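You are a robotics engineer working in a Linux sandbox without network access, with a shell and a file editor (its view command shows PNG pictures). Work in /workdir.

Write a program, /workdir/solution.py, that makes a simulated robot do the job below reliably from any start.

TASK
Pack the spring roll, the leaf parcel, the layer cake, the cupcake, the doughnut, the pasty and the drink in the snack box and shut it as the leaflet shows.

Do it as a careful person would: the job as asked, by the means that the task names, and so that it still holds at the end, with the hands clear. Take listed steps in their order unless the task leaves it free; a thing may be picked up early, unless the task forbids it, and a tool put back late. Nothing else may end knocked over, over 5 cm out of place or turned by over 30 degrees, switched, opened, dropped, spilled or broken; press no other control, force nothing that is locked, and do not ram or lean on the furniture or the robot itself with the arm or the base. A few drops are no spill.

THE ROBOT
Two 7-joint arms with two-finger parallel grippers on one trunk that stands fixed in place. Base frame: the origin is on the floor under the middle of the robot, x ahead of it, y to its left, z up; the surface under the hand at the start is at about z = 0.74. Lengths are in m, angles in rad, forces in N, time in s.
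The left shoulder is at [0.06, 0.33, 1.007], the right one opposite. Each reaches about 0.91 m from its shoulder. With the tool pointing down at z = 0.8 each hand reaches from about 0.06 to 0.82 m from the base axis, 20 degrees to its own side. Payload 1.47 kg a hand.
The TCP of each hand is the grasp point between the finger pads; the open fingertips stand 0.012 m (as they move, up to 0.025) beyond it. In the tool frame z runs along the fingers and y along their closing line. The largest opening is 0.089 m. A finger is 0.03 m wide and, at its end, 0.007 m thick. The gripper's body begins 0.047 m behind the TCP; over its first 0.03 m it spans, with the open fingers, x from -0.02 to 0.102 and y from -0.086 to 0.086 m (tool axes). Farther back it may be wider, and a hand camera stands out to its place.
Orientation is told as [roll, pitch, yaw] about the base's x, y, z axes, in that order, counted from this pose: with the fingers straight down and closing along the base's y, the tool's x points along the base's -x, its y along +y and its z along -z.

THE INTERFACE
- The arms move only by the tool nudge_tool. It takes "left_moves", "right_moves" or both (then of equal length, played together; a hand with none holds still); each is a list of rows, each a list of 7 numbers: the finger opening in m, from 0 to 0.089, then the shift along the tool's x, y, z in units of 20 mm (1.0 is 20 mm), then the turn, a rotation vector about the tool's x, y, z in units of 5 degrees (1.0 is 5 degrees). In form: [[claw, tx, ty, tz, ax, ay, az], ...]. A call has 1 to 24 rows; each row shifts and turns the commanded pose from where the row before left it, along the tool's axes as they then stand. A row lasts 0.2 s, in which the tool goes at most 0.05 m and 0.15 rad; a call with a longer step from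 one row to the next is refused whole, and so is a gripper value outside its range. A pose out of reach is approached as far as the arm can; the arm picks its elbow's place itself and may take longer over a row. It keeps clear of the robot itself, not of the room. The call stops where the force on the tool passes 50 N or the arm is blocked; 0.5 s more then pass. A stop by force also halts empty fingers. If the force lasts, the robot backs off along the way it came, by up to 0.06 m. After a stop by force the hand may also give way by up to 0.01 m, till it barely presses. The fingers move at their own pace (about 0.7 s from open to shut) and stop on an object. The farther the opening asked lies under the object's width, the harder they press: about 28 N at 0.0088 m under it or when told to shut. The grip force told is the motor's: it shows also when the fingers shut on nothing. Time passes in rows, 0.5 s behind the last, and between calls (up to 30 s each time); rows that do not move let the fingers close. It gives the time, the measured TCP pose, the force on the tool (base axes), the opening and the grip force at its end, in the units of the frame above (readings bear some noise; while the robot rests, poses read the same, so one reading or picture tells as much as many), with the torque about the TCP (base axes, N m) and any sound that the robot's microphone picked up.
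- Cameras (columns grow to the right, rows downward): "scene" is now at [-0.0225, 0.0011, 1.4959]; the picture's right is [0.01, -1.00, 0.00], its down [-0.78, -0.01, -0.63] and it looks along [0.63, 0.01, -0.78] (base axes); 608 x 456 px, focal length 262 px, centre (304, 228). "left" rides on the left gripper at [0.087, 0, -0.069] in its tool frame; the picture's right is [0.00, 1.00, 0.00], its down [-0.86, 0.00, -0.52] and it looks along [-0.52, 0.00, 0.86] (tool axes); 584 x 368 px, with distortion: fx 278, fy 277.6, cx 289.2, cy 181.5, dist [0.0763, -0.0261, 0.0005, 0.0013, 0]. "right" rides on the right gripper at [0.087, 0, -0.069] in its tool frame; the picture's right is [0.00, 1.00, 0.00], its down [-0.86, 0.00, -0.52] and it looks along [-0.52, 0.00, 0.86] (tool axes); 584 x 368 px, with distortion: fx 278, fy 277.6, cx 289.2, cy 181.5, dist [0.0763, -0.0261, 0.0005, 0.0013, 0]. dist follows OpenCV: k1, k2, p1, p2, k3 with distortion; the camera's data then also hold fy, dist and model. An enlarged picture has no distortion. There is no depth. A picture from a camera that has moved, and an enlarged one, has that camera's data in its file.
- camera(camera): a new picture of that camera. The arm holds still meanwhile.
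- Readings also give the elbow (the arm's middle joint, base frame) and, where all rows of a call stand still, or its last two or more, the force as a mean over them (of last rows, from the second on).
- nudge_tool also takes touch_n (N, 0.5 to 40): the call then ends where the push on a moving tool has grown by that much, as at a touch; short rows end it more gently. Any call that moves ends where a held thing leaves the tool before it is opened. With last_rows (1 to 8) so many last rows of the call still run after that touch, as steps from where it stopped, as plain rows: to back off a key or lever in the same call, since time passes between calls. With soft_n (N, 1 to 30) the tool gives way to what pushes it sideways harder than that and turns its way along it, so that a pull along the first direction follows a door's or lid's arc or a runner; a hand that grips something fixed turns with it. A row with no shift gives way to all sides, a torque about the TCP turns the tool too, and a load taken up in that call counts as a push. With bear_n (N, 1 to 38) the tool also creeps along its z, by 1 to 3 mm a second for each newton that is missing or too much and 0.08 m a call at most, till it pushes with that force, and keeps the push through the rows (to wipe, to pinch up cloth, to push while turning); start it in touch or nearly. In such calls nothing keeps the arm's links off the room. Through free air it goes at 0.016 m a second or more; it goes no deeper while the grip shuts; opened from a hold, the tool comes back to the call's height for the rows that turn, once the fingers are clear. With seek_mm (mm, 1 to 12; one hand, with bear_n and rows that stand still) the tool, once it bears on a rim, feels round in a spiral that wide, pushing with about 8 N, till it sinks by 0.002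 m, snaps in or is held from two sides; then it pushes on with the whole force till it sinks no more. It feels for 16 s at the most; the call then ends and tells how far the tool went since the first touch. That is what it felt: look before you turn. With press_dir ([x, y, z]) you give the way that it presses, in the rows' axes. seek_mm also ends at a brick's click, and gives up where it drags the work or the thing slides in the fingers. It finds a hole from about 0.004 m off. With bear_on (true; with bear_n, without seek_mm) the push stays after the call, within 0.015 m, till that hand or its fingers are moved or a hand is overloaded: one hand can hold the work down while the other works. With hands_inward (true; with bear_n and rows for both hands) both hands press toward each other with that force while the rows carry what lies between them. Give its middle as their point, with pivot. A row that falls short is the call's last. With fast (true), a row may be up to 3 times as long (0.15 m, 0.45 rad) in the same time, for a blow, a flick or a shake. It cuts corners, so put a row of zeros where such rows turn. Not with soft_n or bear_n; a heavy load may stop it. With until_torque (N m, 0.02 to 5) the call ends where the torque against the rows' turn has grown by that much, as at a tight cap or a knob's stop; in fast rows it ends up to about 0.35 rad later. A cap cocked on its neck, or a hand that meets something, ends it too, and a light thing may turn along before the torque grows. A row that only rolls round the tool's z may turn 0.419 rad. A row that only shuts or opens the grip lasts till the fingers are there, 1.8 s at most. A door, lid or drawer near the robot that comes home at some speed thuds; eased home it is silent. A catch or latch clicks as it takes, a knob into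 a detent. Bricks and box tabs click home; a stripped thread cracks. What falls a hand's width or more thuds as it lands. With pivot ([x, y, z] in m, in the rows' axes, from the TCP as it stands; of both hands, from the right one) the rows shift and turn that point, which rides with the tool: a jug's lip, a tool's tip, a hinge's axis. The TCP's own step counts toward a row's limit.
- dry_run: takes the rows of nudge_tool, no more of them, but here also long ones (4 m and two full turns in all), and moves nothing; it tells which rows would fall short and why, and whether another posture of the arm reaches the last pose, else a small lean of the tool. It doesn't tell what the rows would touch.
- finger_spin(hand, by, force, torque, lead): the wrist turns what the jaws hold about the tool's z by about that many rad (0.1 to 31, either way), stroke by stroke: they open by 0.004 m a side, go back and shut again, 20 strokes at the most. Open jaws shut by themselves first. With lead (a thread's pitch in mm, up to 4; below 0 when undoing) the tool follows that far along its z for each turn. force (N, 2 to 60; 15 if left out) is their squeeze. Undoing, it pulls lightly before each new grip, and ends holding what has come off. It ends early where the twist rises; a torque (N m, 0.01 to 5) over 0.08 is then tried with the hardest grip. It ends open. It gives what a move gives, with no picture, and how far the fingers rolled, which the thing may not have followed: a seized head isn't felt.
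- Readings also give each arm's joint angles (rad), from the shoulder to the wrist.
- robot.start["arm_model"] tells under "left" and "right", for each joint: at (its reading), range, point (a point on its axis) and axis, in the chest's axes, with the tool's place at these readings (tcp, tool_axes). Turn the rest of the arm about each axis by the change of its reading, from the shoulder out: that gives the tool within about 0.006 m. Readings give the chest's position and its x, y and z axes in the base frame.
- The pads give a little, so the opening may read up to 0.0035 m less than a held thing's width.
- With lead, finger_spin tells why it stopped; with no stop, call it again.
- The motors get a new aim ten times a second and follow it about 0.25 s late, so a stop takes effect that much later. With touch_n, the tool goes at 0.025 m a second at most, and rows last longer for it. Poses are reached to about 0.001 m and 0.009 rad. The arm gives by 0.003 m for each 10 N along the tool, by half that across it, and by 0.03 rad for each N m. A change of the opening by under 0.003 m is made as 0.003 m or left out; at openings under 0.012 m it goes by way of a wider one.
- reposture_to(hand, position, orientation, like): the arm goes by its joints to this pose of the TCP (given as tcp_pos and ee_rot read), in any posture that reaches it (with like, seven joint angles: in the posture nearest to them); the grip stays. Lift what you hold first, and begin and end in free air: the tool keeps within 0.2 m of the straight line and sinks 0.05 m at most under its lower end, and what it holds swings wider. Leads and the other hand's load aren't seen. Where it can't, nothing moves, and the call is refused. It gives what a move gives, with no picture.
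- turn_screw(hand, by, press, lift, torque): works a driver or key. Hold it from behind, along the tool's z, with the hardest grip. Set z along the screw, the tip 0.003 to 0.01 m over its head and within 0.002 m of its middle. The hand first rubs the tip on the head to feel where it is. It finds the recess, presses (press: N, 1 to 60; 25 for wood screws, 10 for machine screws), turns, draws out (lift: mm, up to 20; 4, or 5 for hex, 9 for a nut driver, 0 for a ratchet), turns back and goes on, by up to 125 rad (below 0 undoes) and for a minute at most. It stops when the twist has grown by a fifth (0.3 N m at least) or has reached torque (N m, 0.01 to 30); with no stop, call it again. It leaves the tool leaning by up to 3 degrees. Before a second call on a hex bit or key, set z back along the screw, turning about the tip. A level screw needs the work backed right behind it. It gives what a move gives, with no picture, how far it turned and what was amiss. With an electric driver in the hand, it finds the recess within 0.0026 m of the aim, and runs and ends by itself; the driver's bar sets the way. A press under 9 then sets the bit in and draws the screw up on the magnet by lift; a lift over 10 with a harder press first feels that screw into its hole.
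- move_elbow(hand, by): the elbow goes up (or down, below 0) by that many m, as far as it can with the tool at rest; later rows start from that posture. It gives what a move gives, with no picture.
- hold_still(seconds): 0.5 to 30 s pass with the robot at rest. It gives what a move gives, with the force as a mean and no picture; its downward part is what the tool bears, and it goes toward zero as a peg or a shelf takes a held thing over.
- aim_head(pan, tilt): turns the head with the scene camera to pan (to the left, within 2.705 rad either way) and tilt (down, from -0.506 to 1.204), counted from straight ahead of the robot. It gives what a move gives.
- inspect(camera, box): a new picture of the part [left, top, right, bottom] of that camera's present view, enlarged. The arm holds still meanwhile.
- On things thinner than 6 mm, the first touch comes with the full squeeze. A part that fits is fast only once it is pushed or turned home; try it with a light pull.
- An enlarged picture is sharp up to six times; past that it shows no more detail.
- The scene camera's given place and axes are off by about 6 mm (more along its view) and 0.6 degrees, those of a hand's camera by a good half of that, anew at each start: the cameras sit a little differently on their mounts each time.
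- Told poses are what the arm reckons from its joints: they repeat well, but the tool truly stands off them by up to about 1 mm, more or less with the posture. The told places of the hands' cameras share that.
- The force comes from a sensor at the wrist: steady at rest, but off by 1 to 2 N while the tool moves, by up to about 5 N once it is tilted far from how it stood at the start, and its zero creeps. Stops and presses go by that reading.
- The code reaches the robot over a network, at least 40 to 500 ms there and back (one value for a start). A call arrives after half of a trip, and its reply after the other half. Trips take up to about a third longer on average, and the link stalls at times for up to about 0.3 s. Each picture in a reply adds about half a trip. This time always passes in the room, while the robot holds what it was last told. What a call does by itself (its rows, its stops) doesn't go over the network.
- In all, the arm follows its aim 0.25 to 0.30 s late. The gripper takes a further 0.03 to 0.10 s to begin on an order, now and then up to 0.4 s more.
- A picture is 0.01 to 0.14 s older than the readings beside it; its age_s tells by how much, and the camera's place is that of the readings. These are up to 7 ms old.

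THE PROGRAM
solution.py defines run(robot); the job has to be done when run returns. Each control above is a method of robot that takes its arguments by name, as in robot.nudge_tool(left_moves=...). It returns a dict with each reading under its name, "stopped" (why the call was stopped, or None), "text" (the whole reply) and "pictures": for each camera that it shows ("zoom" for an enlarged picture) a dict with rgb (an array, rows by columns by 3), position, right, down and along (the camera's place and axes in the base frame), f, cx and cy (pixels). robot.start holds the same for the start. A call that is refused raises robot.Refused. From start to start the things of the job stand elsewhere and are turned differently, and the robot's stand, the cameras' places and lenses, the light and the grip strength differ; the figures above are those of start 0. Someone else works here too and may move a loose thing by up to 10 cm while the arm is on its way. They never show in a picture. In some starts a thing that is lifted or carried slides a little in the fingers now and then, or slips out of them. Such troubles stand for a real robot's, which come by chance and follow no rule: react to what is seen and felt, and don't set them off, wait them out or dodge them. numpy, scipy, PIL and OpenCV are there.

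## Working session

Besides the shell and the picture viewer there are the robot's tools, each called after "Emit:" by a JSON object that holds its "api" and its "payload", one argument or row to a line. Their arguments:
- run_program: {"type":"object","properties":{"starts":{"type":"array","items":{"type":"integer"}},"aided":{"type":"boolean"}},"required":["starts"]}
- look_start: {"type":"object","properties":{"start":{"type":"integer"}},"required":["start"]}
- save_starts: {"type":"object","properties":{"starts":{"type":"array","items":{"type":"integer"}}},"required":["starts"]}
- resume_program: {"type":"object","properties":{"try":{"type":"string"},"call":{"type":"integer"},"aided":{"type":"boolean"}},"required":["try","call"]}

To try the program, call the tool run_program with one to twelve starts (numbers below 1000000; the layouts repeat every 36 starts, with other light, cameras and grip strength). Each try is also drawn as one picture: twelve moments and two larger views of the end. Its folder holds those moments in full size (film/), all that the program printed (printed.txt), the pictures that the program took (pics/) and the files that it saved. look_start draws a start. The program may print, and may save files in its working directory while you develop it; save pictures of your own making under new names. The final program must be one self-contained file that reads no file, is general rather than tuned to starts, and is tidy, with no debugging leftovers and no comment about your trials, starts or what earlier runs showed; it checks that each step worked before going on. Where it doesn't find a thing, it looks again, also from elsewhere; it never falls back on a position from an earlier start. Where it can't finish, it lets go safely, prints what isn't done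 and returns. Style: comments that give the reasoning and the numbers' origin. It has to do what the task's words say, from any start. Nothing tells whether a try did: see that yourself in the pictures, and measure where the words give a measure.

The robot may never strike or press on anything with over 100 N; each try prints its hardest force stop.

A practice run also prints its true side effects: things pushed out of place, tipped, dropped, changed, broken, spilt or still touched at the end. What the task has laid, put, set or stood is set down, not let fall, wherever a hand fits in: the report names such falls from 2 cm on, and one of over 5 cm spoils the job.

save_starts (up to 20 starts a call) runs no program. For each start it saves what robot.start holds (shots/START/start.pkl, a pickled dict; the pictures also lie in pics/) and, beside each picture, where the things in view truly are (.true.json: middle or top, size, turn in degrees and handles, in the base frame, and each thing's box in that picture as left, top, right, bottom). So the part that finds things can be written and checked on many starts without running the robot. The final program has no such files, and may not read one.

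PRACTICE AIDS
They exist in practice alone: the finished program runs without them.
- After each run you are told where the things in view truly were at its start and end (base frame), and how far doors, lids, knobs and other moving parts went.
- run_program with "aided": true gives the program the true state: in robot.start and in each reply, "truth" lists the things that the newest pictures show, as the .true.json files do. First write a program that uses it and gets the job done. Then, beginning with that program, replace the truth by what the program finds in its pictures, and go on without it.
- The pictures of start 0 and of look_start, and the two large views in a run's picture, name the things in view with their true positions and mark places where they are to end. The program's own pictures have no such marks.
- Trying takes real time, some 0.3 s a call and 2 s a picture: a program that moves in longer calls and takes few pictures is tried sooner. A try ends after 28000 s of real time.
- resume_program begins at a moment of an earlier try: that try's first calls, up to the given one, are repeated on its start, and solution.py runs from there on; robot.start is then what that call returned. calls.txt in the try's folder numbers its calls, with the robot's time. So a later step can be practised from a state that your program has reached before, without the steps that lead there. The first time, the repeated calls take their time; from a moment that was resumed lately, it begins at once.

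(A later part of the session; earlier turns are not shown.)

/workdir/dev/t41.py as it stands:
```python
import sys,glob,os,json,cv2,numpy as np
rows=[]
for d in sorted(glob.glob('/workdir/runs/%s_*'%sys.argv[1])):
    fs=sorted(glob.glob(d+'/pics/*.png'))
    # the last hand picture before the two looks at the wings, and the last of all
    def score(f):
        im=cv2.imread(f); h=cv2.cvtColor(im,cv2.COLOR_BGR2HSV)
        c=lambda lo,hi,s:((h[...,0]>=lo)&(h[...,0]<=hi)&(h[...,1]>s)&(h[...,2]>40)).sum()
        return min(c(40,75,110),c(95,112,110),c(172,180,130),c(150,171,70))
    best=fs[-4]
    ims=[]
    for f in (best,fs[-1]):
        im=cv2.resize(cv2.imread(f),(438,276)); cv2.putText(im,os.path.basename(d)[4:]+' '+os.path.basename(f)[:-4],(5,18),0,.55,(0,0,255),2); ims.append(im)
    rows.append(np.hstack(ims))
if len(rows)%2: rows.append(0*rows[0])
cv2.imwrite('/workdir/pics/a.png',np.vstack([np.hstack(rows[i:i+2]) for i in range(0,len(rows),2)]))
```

View /workdir/pics/a.png

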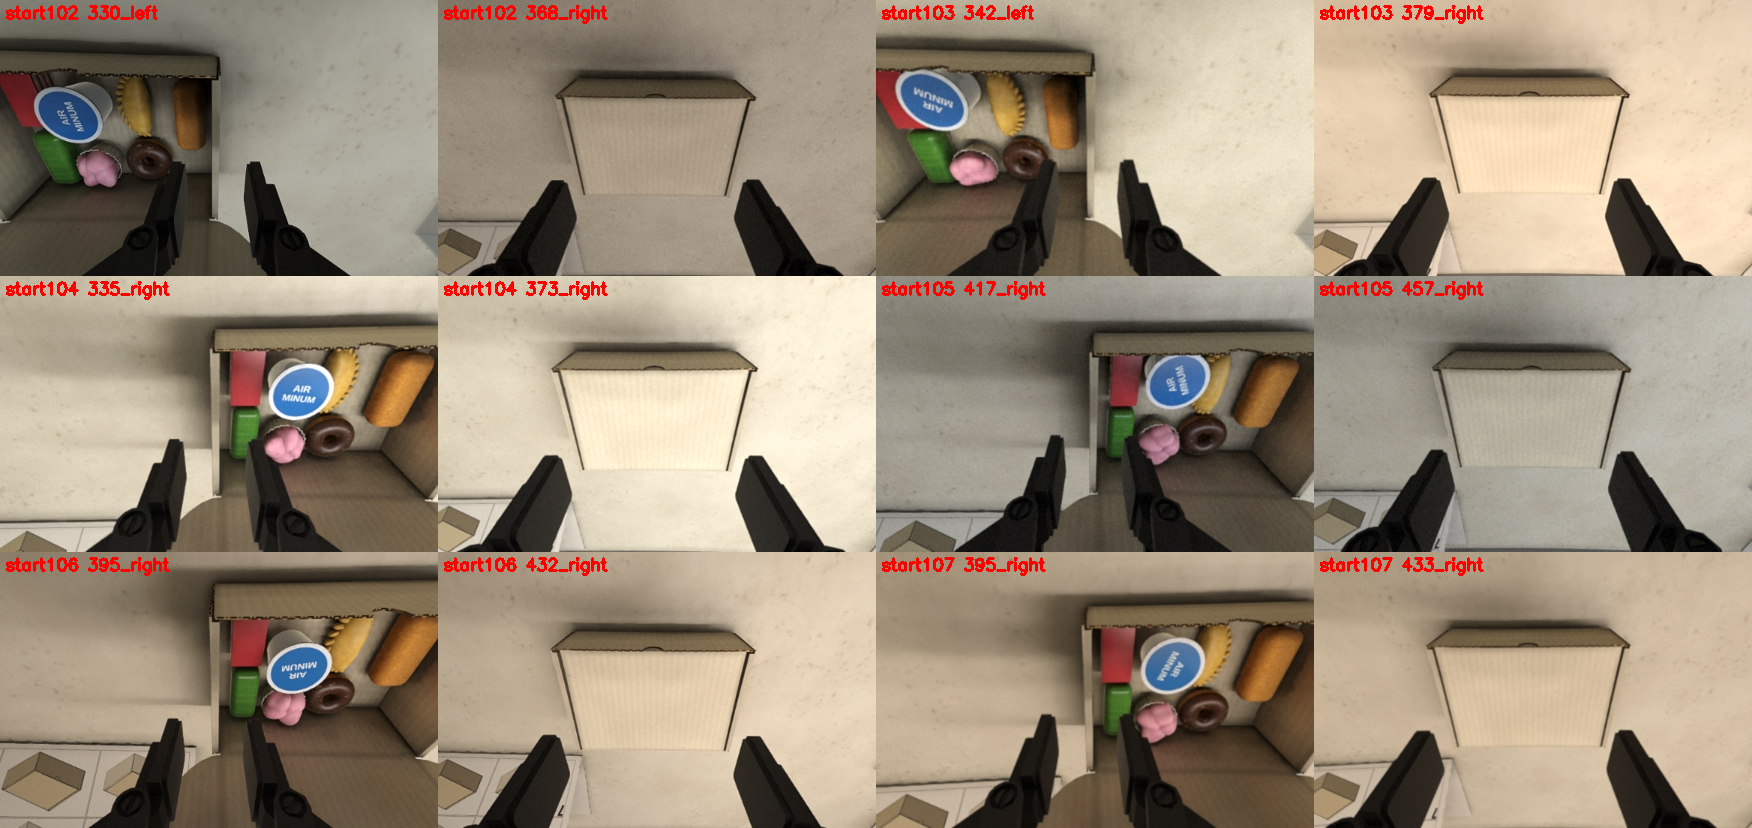

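Emit:
{"api": "run_program", "payload": {
  "starts": [108,109,110,111,112,113]
}}

```text
start 108: the program ran to its end; ended at 676 s after 339 calls; force stops 0; side effects: none; picture: runs/079_start108/film.png
truly, at the start (base frame, m): snack box inside top [0.559, 0.01, 0.742], turned -90.0 degrees; leaf parcel middle [0.616, -0.289, 0.752], turned 133.0 degrees; layer cake middle [0.405, 0.012, 0.752], turned -6.0 degrees; cupcake middle [0.68, 0.166, 0.759], turned 106.0 degrees; doughnut middle [0.412, 0.246, 0.751], turned 123.0 degrees; pasty middle [0.771, 0.176, 0.75], turned -172.0 degrees; drink middle [0.583, 0.369, 0.76], turned -113.0 degrees; snack box middle [0.555, 0.01, 0.741], turned -90.0 degrees; snack box tuck flap middle [0.629, 0.01, 0.988], turned to 0.0 degrees (shut 90.0, open 0.0); snack box right lid wing middle [0.629, -0.115, 0.886], turned to 0.0 degrees (shut 90.0, open 0.0); snack box right wall top middle [0.555, -0.094, 0.811], turned to 90.0 degrees (shut 90.0, open 0.0); snack box lid middle [0.629, 0.01, 0.883], turned to 0.0 degrees (shut 90.0, open 0.0); snack box right front ear middle [0.515, -0.094, 0.774], turned to 89.6 degrees (shut 90.0, open 0.0); snack box left lid wing middle [0.629, 0.135, 0.886], turned to 0.0 degrees (shut 90.0, open 0.0); snack box right inner wall middle [0.555, -0.091, 0.776], turned to 90.0 degrees (shut 90.0, open 0.0); snack box right outer wall middle [0.555, -0.096, 0.776], turned to 89.6 degrees (shut 90.0, open 0.0)
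truly, at the end (base frame, m): spring roll middle [0.545, 0.083, 0.755], turned 0.0 degrees; snack box inside top [0.565, 0.009, 0.742], turned -91.0 degrees; doughnut middle [0.604, 0.036, 0.753], turned 85.0 degrees; pasty middle [0.535, 0.028, 0.752], turned 179.0 degrees; snack box middle [0.561, 0.009, 0.741], turned -91.0 degrees; short teal divider middle [0.485, 0.505, 0.768], turned -90.0 degrees; long white divider middle [0.525, 0.505, 0.768], turned -90.0 degrees; snack box left wall top middle [0.562, 0.112, 0.811], turned to 90.2 degrees (shut 90.0, open 0.0); snack box right wall top middle [0.56, -0.095, 0.811], turned to 89.8 degrees (shut 90.0, open 0.0); divider rack middle [0.525, 0.505, 0.75], turned -90.0 degrees; long white divider middle [0.565, 0.505, 0.768], turned -90.0 degrees; snack box left lid wing middle [0.56, 0.107, 0.782], turned to 88.6 degrees (shut 90.0, open 0.0); snack box left outer wall middle [0.562, 0.115, 0.776], turned to 89.6 degrees (shut 90.0, open 0.0); snack box left inner wall middle [0.562, 0.11, 0.776], turned to 89.8 degrees (shut 90.0, open 0.0); snack box front wall middle [0.487, 0.01, 0.776], turned to 89.2 degrees (shut 90.0, open 0.0); snack box tuck flap middle [0.489, 0.01, 0.775], turned to 89.2 degrees (shut 90.0, open 0.0)
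truly, parts that move: snack box tuck flap turns from 90 (shut) to 0 (open) degrees: 0 at the start, 0 to 125.9 on the way, 89.2 at the end; snack box right lid wing turns from 90 (shut) to 0 (open) degrees: 0 at the start, -0.1 to 94.5 on the way, 89 at the end; snack box right wall top turns from 90 (shut) to 0 (open) degrees: 90 at the start, 89.7 to 90 on the way, 89.8 at the end; snack box lid turns from 90 (shut) to 0 (open) degrees: 0 at the start, -0.6 to 90.4 on the way, 90.4 at the end; snack box right front ear turns from 90 (shut) to 0 (open) degrees: 89.6 at the start, 89.6 to 89.6 on the way, 89.6 at the end; snack box left lid wing turns from 90 (shut) to 0 (open) degrees: 0 at the start, -0.1 to 94.8 on the way, 88.6 at the end; snack box right inner wall turns from 90 (shut) to 0 (open) degrees: 90 at the start, 89.7 to 90 on the way, 89.7 at the end; snack box right outer wall turns from 90 (shut) to 0 (open) degrees: 89.6 at the start, 89.6 to 89.6 on the way, 89.6 at the end
All seven are in the box, and it is shut.

start 109: the program ran to its end; ended at 614 s after 359 calls; force stops 0; side effects: none; picture: runs/079_start109/film.png
truly, at the start (base frame, m): spring roll middle [0.433, -0.181, 0.753], turned 71.0 degrees; snack box inside top [0.559, -0.04, 0.742], turned -90.0 degrees; layer cake middle [0.61, -0.259, 0.752], turned -161.0 degrees; cupcake middle [0.638, 0.123, 0.759], turned 105.0 degrees; pasty middle [0.411, -0.002, 0.75], turned -65.0 degrees; drink middle [0.482, 0.2, 0.76], turned 30.0 degrees; snack box middle [0.555, -0.04, 0.741], turned -90.0 degrees; snack box right wall top middle [0.555, -0.144, 0.811], turned to 90.0 degrees (shut 90.0, open 0.0); snack box right lid wing middle [0.629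, -0.164, 0.886], turned to 0.0 degrees (shut 90.0, open 0.0); snack box tuck flap middle [0.629, -0.04, 0.988], turned to 0.0 degrees (shut 90.0, open 0.0); snack box right front ear middle [0.515, -0.143, 0.774], turned to 89.6 degrees (shut 90.0, open 0.0); snack box right outer wall middle [0.555, -0.146, 0.776], turned to 89.6 degrees (shut 90.0, open 0.0); snack box right inner wall middle [0.555, -0.141, 0.776], turned to 90.0 degrees (shut 90.0, open 0.0); snack box lid middle [0.629, -0.04, 0.883], turned to 0.0 degrees (shut 90.0, open 0.0); snack box front wall middle [0.482, -0.04, 0.776], turned to 90.0 degrees (shut 90.0, open 0.0); snack box left lid wing middle [0.628, 0.085, 0.886], turned to 0.0 degrees (shut 90.0, open 0.0)
truly, at the end (base frame, m): spring roll middle [0.543, 0.031, 0.755], turned -179.0 degrees; doughnut middle [0.601, -0.017, 0.753], turned 42.0 degrees; pasty middle [0.532, -0.026, 0.752], turned -1.0 degrees; snack box middle [0.558, -0.042, 0.741], turned -91.0 degrees; short teal divider middle [0.485, 0.455, 0.768], turned -90.0 degrees; long white divider middle [0.525, 0.455, 0.768], turned -90.0 degrees; divider rack middle [0.525, 0.455, 0.75], turned -90.0 degrees; snack box right front ear middle [0.517, -0.145, 0.775], turned to 89.6 degrees (shut 90.0, open 0.0); snack box right wall top middle [0.557, -0.146, 0.811], turned to 90.4 degrees (shut 90.0, open 0.0); long white divider middle [0.565, 0.455, 0.768], turned -90.0 degrees; snack box right lid wing middle [0.555, -0.14, 0.783], turned to 88.6 degrees (shut 90.0, open 0.0); snack box right outer wall middle [0.557, -0.148, 0.776], turned to 89.6 degrees (shut 90.0, open 0.0); snack box tuck flap middle [0.486, -0.041, 0.778], turned to 90.3 degrees (shut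 90.0, open 0.0); snack box front wall middle [0.484, -0.041, 0.776], turned to 89.2 degrees (shut 90.0, open 0.0); snack box lid middle [0.558, -0.042, 0.81], turned to 89.4 degrees (shut 90.0, open 0.0); snack box left wall top middle [0.559, 0.062, 0.811], turned to 89.8 degrees (shut 90.0, open 0.0)
truly, parts that move: snack box right wall top turns from 90 (shut) to 0 (open) degrees: 90 at the start, 90 to 90.6 on the way, 90.4 at the end; snack box right lid wing turns from 90 (shut) to 0 (open) degrees: 0 at the start, -0.1 to 94.9 on the way, 88.6 at the end; snack box tuck flap turns from 90 (shut) to 0 (open) degrees: 0 at the start, 0 to 127.8 on the way, 90.3 at the end; snack box right front ear turns from 90 (shut) to 0 (open) degrees: 89.6 at the start, 89.6 to 89.7 on the way, 89.6 at the end; snack box right outer wall turns from 90 (shut) to 0 (open) degrees: 89.6 at the start, 89.6 to 90 on the way, 89.6 at the end; snack box right inner wall turns from 90 (shut) to 0 (open) degrees: 90 at the start, 89.6 to 90.1 on the way, 89.6 at the end; snack box lid turns from 90 (shut) to 0 (open) degrees: 0 at the start, -0.3 to 89.4 on the way, 89.4 at the end; snack box front wall turns from 90 (shut) to 0 (open) degrees: 90 at the start, 89.2 to 90 on the way, 89.2 at the end
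All seven are in the box, and it is shut.

start 110: the program ran to its end; ended at 858 s after 442 calls; force stops 0; side effects: none; picture: runs/079_start110/film.png
truly, at the start (base frame, m): spring roll middle [0.519, -0.293, 0.753], turned -30.0 degrees; snack box inside top [0.559, -0.09, 0.742], turned -90.0 degrees; leaf parcel middle [0.426, -0.07, 0.752], turned -166.0 degrees; layer cake middle [0.631, -0.401, 0.752], turned -159.0 degrees; cupcake middle [0.339, -0.131, 0.759], turned -97.0 degrees; doughnut middle [0.717, 0.032, 0.751], turned -19.0 degrees; pasty middle [0.7, -0.186, 0.75], turned -94.0 degrees; drink middle [0.481, 0.101, 0.76], turned 152.0 degrees; snack box middle [0.555, -0.09, 0.741], turned -90.0 degrees; snack box left lid wing middle [0.629, 0.035, 0.886], turned to 0.0 degrees (shut 90.0, open 0.0); snack box tuck flap middle [0.629, -0.09, 0.988], turned to 0.0 degrees (shut 90.0, open 0.0); snack box left wall top middle [0.555, 0.014, 0.811], turned to 90.0 degrees (shut 90.0, open 0.0); snack box right lid wing middle [0.629, -0.215, 0.886], turned to 0.0 degrees (shut 90.0, open 0.0); snack box left front ear middle [0.515, 0.014, 0.774], turned to 89.6 degrees (shut 90.0, open 0.0); snack box left outer wall middle [0.555, 0.016, 0.776], turned to 89.6 degrees (shut 90.0, open 0.0); snack box left inner wall middle [0.555, 0.011, 0.776], turned to 90.0 degrees (shut 90.0, open 0.0)
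truly, at the end (base frame, m): spring roll middle [0.539, -0.016, 0.755], turned 1.0 degrees; snack box inside top [0.562, -0.089, 0.742], turned -90.0 degrees; doughnut middle [0.6, -0.062, 0.753], turned 84.0 degrees; pasty middle [0.533, -0.07, 0.752], turned 0.0 degrees; snack box middle [0.558, -0.089, 0.741], turned -90.0 degrees; short teal divider middle [0.485, 0.405, 0.768], turned -90.0 degrees; long white divider middle [0.525, 0.405, 0.768], turned -90.0 degrees; snack box right front ear middle [0.517, -0.193, 0.775], turned to 89.6 degrees (shut 90.0, open 0.0); snack box right wall top middle [0.558, -0.193, 0.811], turned to 91.3 degrees (shut 90.0, open 0.0); divider rack middle [0.525, 0.405, 0.75], turned -90.0 degrees; long white divider middle [0.565, 0.405, 0.768], turned -90.0 degrees; snack box right lid wing middle [0.555, -0.187, 0.783], turned to 88.7 degrees (shut 90.0, open 0.0); snack box right outer wall middle [0.558, -0.195, 0.776], turned to 89.6 degrees (shut 90.0, open 0.0); snack box front wall middle [0.484, -0.089, 0.776], turned to 89.2 degrees (shut 90.0, open 0.0); snack box tuck flap middle [0.486, -0.089, 0.776], turned to 89.8 degrees (shut 90.0, open 0.0); snack box lid middle [0.557, -0.089, 0.81], turned to 89.9 degrees (shut 90.0, open 0.0)
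truly, parts that move: snack box left lid wing turns from 90 (shut) to 0 (open) degrees: 0 at the start, 0 to 94.7 on the way, 88.6 at the end; snack box tuck flap turns from 90 (shut) to 0 (open) degrees: 0 at the start, 0 to 126.9 on the way, 89.8 at the end; snack box left wall top turns from 90 (shut) to 0 (open) degrees: 90 at the start, 89.8 to 90.3 on the way, 90.1 at the end; snack box right lid wing turns from 90 (shut) to 0 (open) degrees: 0 at the start, -0.2 to 94.6 on the way, 88.7 at the end; snack box left front ear turns from 90 (shut) to 0 (open) degrees: 89.6 at the start, 89.6 to 89.7 on the way, 89.6 at the end; snack box left outer wall turns from 90 (shut) to 0 (open) degrees: 89.6 at the start, 89.6 to 89.8 on the way, 89.7 at the end; snack box left inner wall turns from 90 (shut) to 0 (open) degrees: 90 at the start, 89.8 to 90.1 on the way, 90 at the end; snack box right wall top turns from 90 (shut) to 0 (open) degrees: 90 at the start, 89.9 to 91.6 on the way, 91.3 at the end
The drink slipped out of the fingers and fell.
All seven are in the box, and it is shut.

start 111: the program ran to its end; ended at 637 s after 312 calls; force stops 0; side effects: none; picture: runs/079_start111/film.png
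truly, at the start (base frame, m): spring roll middle [0.439, -0.244, 0.753], turned 163.0 degrees; snack box inside top [0.559, 0.01, 0.742], turned -90.0 degrees; leaf parcel middle [0.667, -0.141, 0.752], turned 176.0 degrees; layer cake middle [0.727, 0.093, 0.752], turned -35.0 degrees; cupcake middle [0.365, 0.112, 0.759], turned -37.0 degrees; doughnut middle [0.529, 0.208, 0.751], turned -18.0 degrees; pasty middle [0.44, 0.302, 0.75], turned 110.0 degrees; drink middle [0.615, 0.259, 0.76], turned 166.0 degrees; snack box middle [0.555, 0.01, 0.741], turned -90.0 degrees; snack box right lid wing middle [0.629, -0.114, 0.886], turned to 0.0 degrees (shut 90.0, open 0.0); snack box tuck flap middle [0.629, 0.01, 0.988], turned to 0.0 degrees (shut 90.0, open 0.0); snack box right wall top middle [0.555, -0.094, 0.811], turned to 90.0 degrees (shut 90.0, open 0.0); snack box left lid wing middle [0.628, 0.135, 0.886], turned to 0.0 degrees (shut 90.0, open 0.0); snack box right front ear middle [0.515, -0.093, 0.774], turned to 89.6 degrees (shut 90.0, open 0.0); snack box left wall top middle [0.555, 0.114, 0.811], turned to 90.0 degrees (shut 90.0, open 0.0); snack box right outer wall middle [0.555, -0.096, 0.776], turned to 89.6 degrees (shut 90.0, open 0.0)
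truly, at the end (base frame, m): spring roll middle [0.542, 0.083, 0.755], turned 179.0 degrees; snack box inside top [0.562, 0.01, 0.742], turned -91.0 degrees; doughnut middle [0.599, 0.036, 0.753], turned -60.0 degrees; pasty middle [0.531, 0.029, 0.752], turned -1.0 degrees; snack box middle [0.558, 0.01, 0.741], turned -91.0 degrees; short teal divider middle [0.485, 0.505, 0.768], turned -90.0 degrees; long white divider middle [0.525, 0.505, 0.768], turned -90.0 degrees; snack box left wall top middle [0.559, 0.114, 0.811], turned to 90.1 degrees (shut 90.0, open 0.0); snack box right wall top middle [0.556, -0.094, 0.811], turned to 90.2 degrees (shut 90.0, open 0.0); divider rack middle [0.525, 0.505, 0.75], turned -90.0 degrees; long white divider middle [0.565, 0.505, 0.768], turned -90.0 degrees; snack box left lid wing middle [0.556, 0.108, 0.783], turned to 88.6 degrees (shut 90.0, open 0.0); snack box left outer wall middle [0.559, 0.116, 0.776], turned to 89.6 degrees (shut 90.0, open 0.0); snack box left inner wall middle [0.559, 0.111, 0.776], turned to 89.9 degrees (shut 90.0, open 0.0); snack box right inner wall middle [0.556, -0.091, 0.776], turned to 89.6 degrees (shut 90.0, open 0.0); snack box front wall middle [0.484, 0.011, 0.776], turned to 89.2 degrees (shut 90.0, open 0.0)
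truly, parts that move: snack box right lid wing turns from 90 (shut) to 0 (open) degrees: 0 at the start, 0 to 95.4 on the way, 88.8 at the end; snack box tuck flap turns from 90 (shut) to 0 (open) degrees: 0 at the start, 0 to 127.1 on the way, 89.8 at the end; snack box right wall top turns from 90 (shut) to 0 (open) degrees: 90 at the start, 90 to 90.4 on the way, 90.2 at the end; snack box left lid wing turns from 90 (shut) to 0 (open) degrees: 0 at the start, -0.5 to 93.6 on the way, 88.6 at the end; snack box right front ear turns from 90 (shut) to 0 (open) degrees: 89.6 at the start, 89.6 to 89.7 on the way, 89.6 at the end; snack box left wall top turns from 90 (shut) to 0 (open) degrees: 90 at the start, 89.9 to 90.2 on the way, 90.1 at the end; snack box right outer wall turns from 90 (shut) to 0 (open) degrees: 89.6 at the start, 89.6 to 89.9 on the way, 89.6 at the end; snack box right inner wall turns from 90 (shut) to 0 (open) degrees: 90 at the start, 89.6 to 90.2 on the way, 89.6 at the end
All seven are in the box, and it is shut.

start 112: the program ran to its end; ended at 636 s after 360 calls; force stops 0; side effects: none; picture: runs/079_start112/film.png
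truly, at the start (base frame, m): spring roll middle [0.43, -0.066, 0.753], turned -108.0 degrees; snack box inside top [0.609, 0.01, 0.742], turned -90.0 degrees; leaf parcel middle [0.732, -0.265, 0.752], turned -3.0 degrees; cupcake middle [0.905, 0.236, 0.759], turned -101.0 degrees; doughnut middle [0.526, 0.256, 0.751], turned 50.0 degrees; pasty middle [0.41, 0.194, 0.75], turned 115.0 degrees; drink middle [0.788, 0.177, 0.76], turned 14.0 degrees; snack box middle [0.605, 0.01, 0.741], turned -90.0 degrees; snack box right lid wing middle [0.679, -0.114, 0.886], turned to 0.0 degrees (shut 90.0, open 0.0); snack box right wall top middle [0.605, -0.094, 0.811], turned to 90.0 degrees (shut 90.0, open 0.0); snack box right front ear middle [0.565, -0.093, 0.774], turned to 89.6 degrees (shut 90.0, open 0.0); snack box right outer wall middle [0.605, -0.096, 0.776], turned to 89.6 degrees (shut 90.0, open 0.0); snack box right inner wall middle [0.605, -0.091, 0.776], turned to 90.0 degrees (shut 90.0, open 0.0); snack box tuck flap middle [0.679, 0.01, 0.988], turned to 0.0 degrees (shut 90.0, open 0.0); snack box lid middle [0.679, 0.01, 0.883], turned to 0.0 degrees (shut 90.0, open 0.0); snack box front wall middle [0.531, 0.01, 0.776], turned to 90.0 degrees (shut 90.0, open 0.0)
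truly, at the end (base frame, m): spring roll middle [0.593, 0.089, 0.755], turned 2.0 degrees; snack box inside top [0.613, 0.014, 0.742], turned -90.0 degrees; doughnut middle [0.651, 0.042, 0.753], turned 41.0 degrees; pasty middle [0.584, 0.032, 0.752], turned -180.0 degrees; snack box middle [0.609, 0.014, 0.741], turned -90.0 degrees; short teal divider middle [0.535, 0.505, 0.768], turned -90.0 degrees; long white divider middle [0.575, 0.505, 0.768], turned -90.0 degrees; divider rack middle [0.575, 0.505, 0.75], turned -90.0 degrees; long white divider middle [0.615, 0.505, 0.768], turned -90.0 degrees; snack box right wall top middle [0.609, -0.09, 0.811], turned to 90.8 degrees (shut 90.0, open 0.0); snack box left wall top middle [0.609, 0.118, 0.811], turned to 89.9 degrees (shut 90.0, open 0.0); snack box left lid wing middle [0.607, 0.112, 0.783], turned to 89.0 degrees (shut 90.0, open 0.0); snack box left outer wall middle [0.609, 0.12, 0.776], turned to 89.6 degrees (shut 90.0, open 0.0); snack box left inner wall middle [0.609, 0.115, 0.776], turned to 89.7 degrees (shut 90.0, open 0.0)
truly, parts that move: snack box right lid wing turns from 90 (shut) to 0 (open) degrees: 0 at the start, -0.1 to 93.7 on the way, 88.5 at the end; snack box right wall top turns from 90 (shut) to 0 (open) degrees: 90 at the start, 90 to 91 on the way, 90.8 at the end; snack box right front ear turns from 90 (shut) to 0 (open) degrees: 89.6 at the start, 89.6 to 89.7 on the way, 89.6 at the end; snack box right outer wall turns from 90 (shut) to 0 (open) degrees: 89.6 at the start, 89.6 to 89.9 on the way, 89.6 at the end; snack box right inner wall turns from 90 (shut) to 0 (open) degrees: 90 at the start, 89.2 to 90 on the way, 89.3 at the end; snack box tuck flap turns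 from 90 (shut) to 0 (open) degrees: 0 at the start, 0 to 126.9 on the way, 89.8 at the end; snack box lid turns from 90 (shut) to 0 (open) degrees: 0 at the start, -0.5 to 89.8 on the way, 89.8 at the end; snack box front wall turns from 90 (shut) to 0 (open) degrees: 90 at the start, 89.2 to 90 on the way, 89.2 at the end
All seven are in the box, and it is shut.

start 113: the program ran to its end; ended at 669 s after 350 calls; force stops 0; side effects: none; picture: runs/079_start113/film.png
truly, at the start (base frame, m): spring roll middle [0.308, -0.084, 0.753], turned -122.0 degrees; snack box inside top [0.559, 0.01, 0.742], turned -90.0 degrees; leaf parcel middle [0.649, -0.147, 0.752], turned 27.0 degrees; layer cake middle [0.53, -0.191, 0.752], turned -103.0 degrees; cupcake middle [0.561, 0.36, 0.759], turned 19.0 degrees; doughnut middle [0.437, 0.213, 0.751], turned 57.0 degrees; drink middle [0.807, 0.262, 0.76], turned 5.0 degrees; snack box middle [0.555, 0.01, 0.741], turned -90.0 degrees; snack box left lid wing middle [0.628, 0.135, 0.886], turned to 0.0 degrees (shut 90.0, open 0.0); snack box left wall top middle [0.555, 0.114, 0.811], turned to 90.0 degrees (shut 90.0, open 0.0); snack box tuck flap middle [0.629, 0.01, 0.988], turned to 0.0 degrees (shut 90.0, open 0.0); snack box right lid wing middle [0.629, -0.114, 0.886], turned to 0.0 degrees (shut 90.0, open 0.0); snack box left front ear middle [0.515, 0.114, 0.774], turned to 89.6 degrees (shut 90.0, open 0.0); snack box right wall top middle [0.555, -0.094, 0.811], turned to 90.0 degrees (shut 90.0, open 0.0); snack box left outer wall middle [0.555, 0.116, 0.776], turned to 89.6 degrees (shut 90.0, open 0.0); snack box left inner wall middle [0.555, 0.111, 0.776], turned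 to 90.0 degrees (shut 90.0, open 0.0)
truly, at the end (base frame, m): spring roll middle [0.54, 0.088, 0.755], turned 2.0 degrees; doughnut middle [0.599, 0.039, 0.753], turned -16.0 degrees; pasty middle [0.529, 0.031, 0.752], turned 0.0 degrees; snack box middle [0.558, 0.013, 0.741], turned -90.0 degrees; short teal divider middle [0.485, 0.505, 0.768], turned -90.0 degrees; long white divider middle [0.525, 0.505, 0.768], turned -90.0 degrees; snack box left wall top middle [0.558, 0.117, 0.811], turned to 89.9 degrees (shut 90.0, open 0.0); divider rack middle [0.525, 0.505, 0.75], turned -90.0 degrees; snack box right wall top middle [0.557, -0.091, 0.811], turned to 90.8 degrees (shut 90.0, open 0.0); snack box left lid wing middle [0.555, 0.111, 0.783], turned to 89.0 degrees (shut 90.0, open 0.0); snack box left outer wall middle [0.558, 0.119, 0.776], turned to 89.6 degrees (shut 90.0, open 0.0); long white divider middle [0.565, 0.505, 0.768], turned -90.0 degrees; snack box left inner wall middle [0.558, 0.114, 0.776], turned to 89.7 degrees (shut 90.0, open 0.0); snack box front wall middle [0.484, 0.013, 0.776], turned to 89.2 degrees (shut 90.0, open 0.0); snack box tuck flap middle [0.486, 0.013, 0.777], turned to 90.0 degrees (shut 90.0, open 0.0); snack box lid middle [0.557, 0.013, 0.81], turned to 89.7 degrees (shut 90.0, open 0.0)
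truly, parts that move: snack box left lid wing turns from 90 (shut) to 0 (open) degrees: 0 at the start, -0.3 to 94.6 on the way, 89 at the end; snack box left wall top turns from 90 (shut) to 0 (open) degrees: 90 at the start, 89.7 to 90 on the way, 89.9 at the end; snack box tuck flap turns from 90 (shut) to 0 (open) degrees: 0 at the start, 0 to 125.1 on the way, 90 at the end; snack box right lid wing turns from 90 (shut) to 0 (open) degrees: 0 at the start, 0 to 93.7 on the way, 88.5 at the end; snack box left front ear turns from 90 (shut) to 0 (open) degrees: 89.6 at the start, 89.6 to 89.6 on the way, 89.6 at the end; snack box right wall top turns from 90 (shut) to 0 (open) degrees: 90 at the start, 90 to 90.8 on the way, 90.8 at the end; snack box left outer wall turns from 90 (shut) to 0 (open) degrees: 89.6 at the start, 89.6 to 89.6 on the way, 89.6 at the end; snack box left inner wall turns from 90 (shut) to 0 (open) degrees: 90 at the start, 89.7 to 90 on the way, 89.7 at the end
All seven are in the box, and it is shut.
```

```bash
cd /workdir; python3 dev/t41.py 079; cmp solution.py dev/final_v3.py && echo same; grep -n -i -E "open\(|pickle|truth|#D|start [0-9]|trial|earlier run|practice" solution.py; python3 - <<'E'
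import glob,os,cv2,numpy as np
fs=sorted(glob.glob('/workdir/runs/079_start110/pics/*.png'))[-28:-3]
ims=[]
for f in fs:
    im=cv2.resize(cv2.imread(f),(350,221)); cv2.putText(im,os.path.basename(f)[:-4],(5,18),0,.55,(0,0,255),2); ims.append(im)
cv2.imwrite('/workdir/pics/b.png',np.vstack([np.hstack(ims[i:i+5]) for i in range(0,25,5)]))
E
```

```text
same
```

View /workdir/pics/a.png

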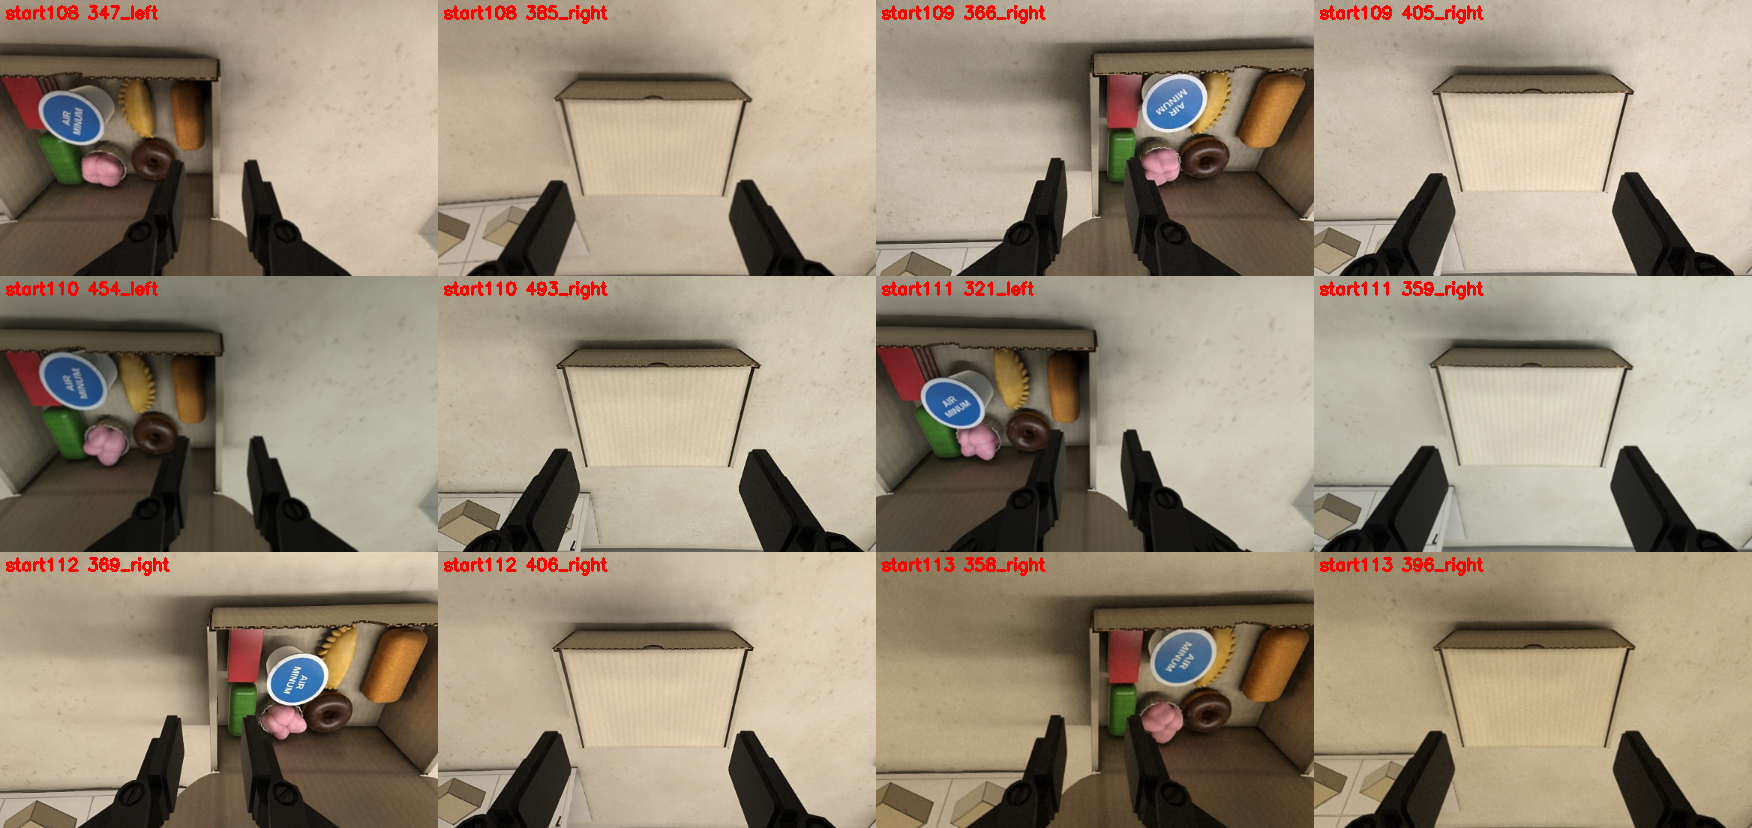

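View /workdir/pics/b.png

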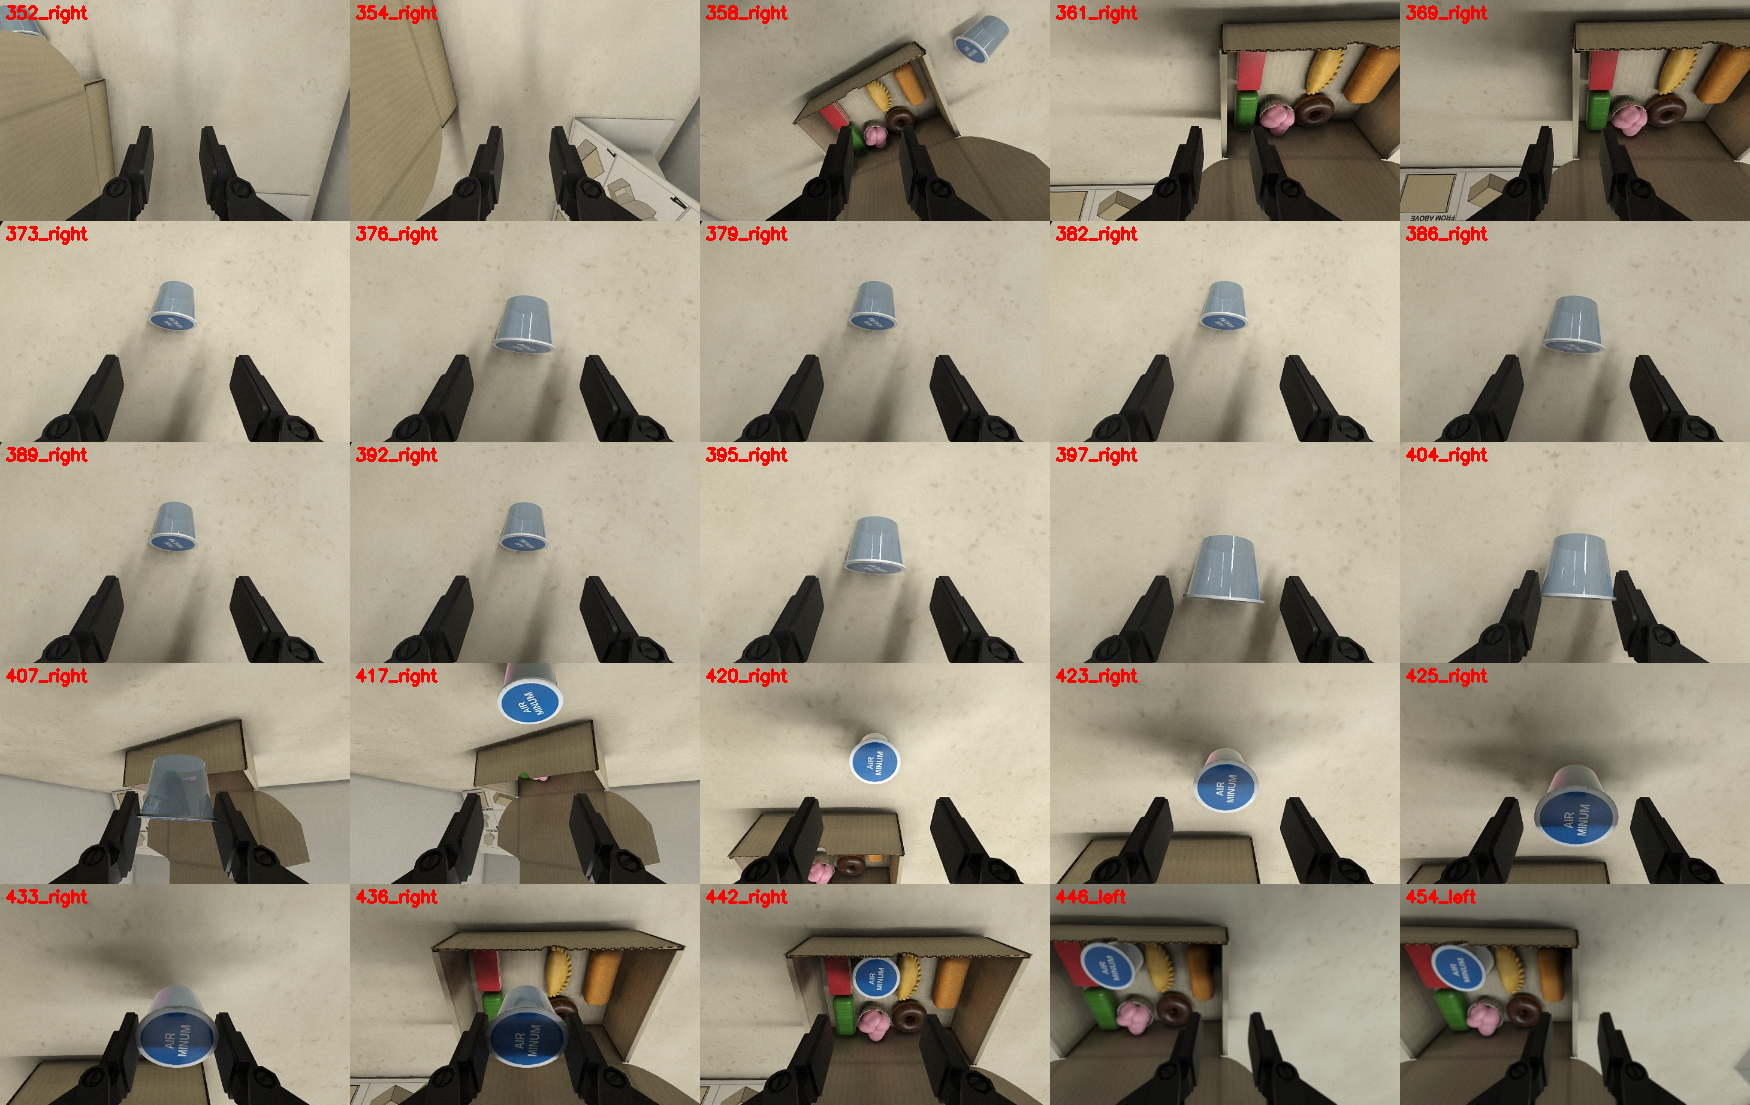

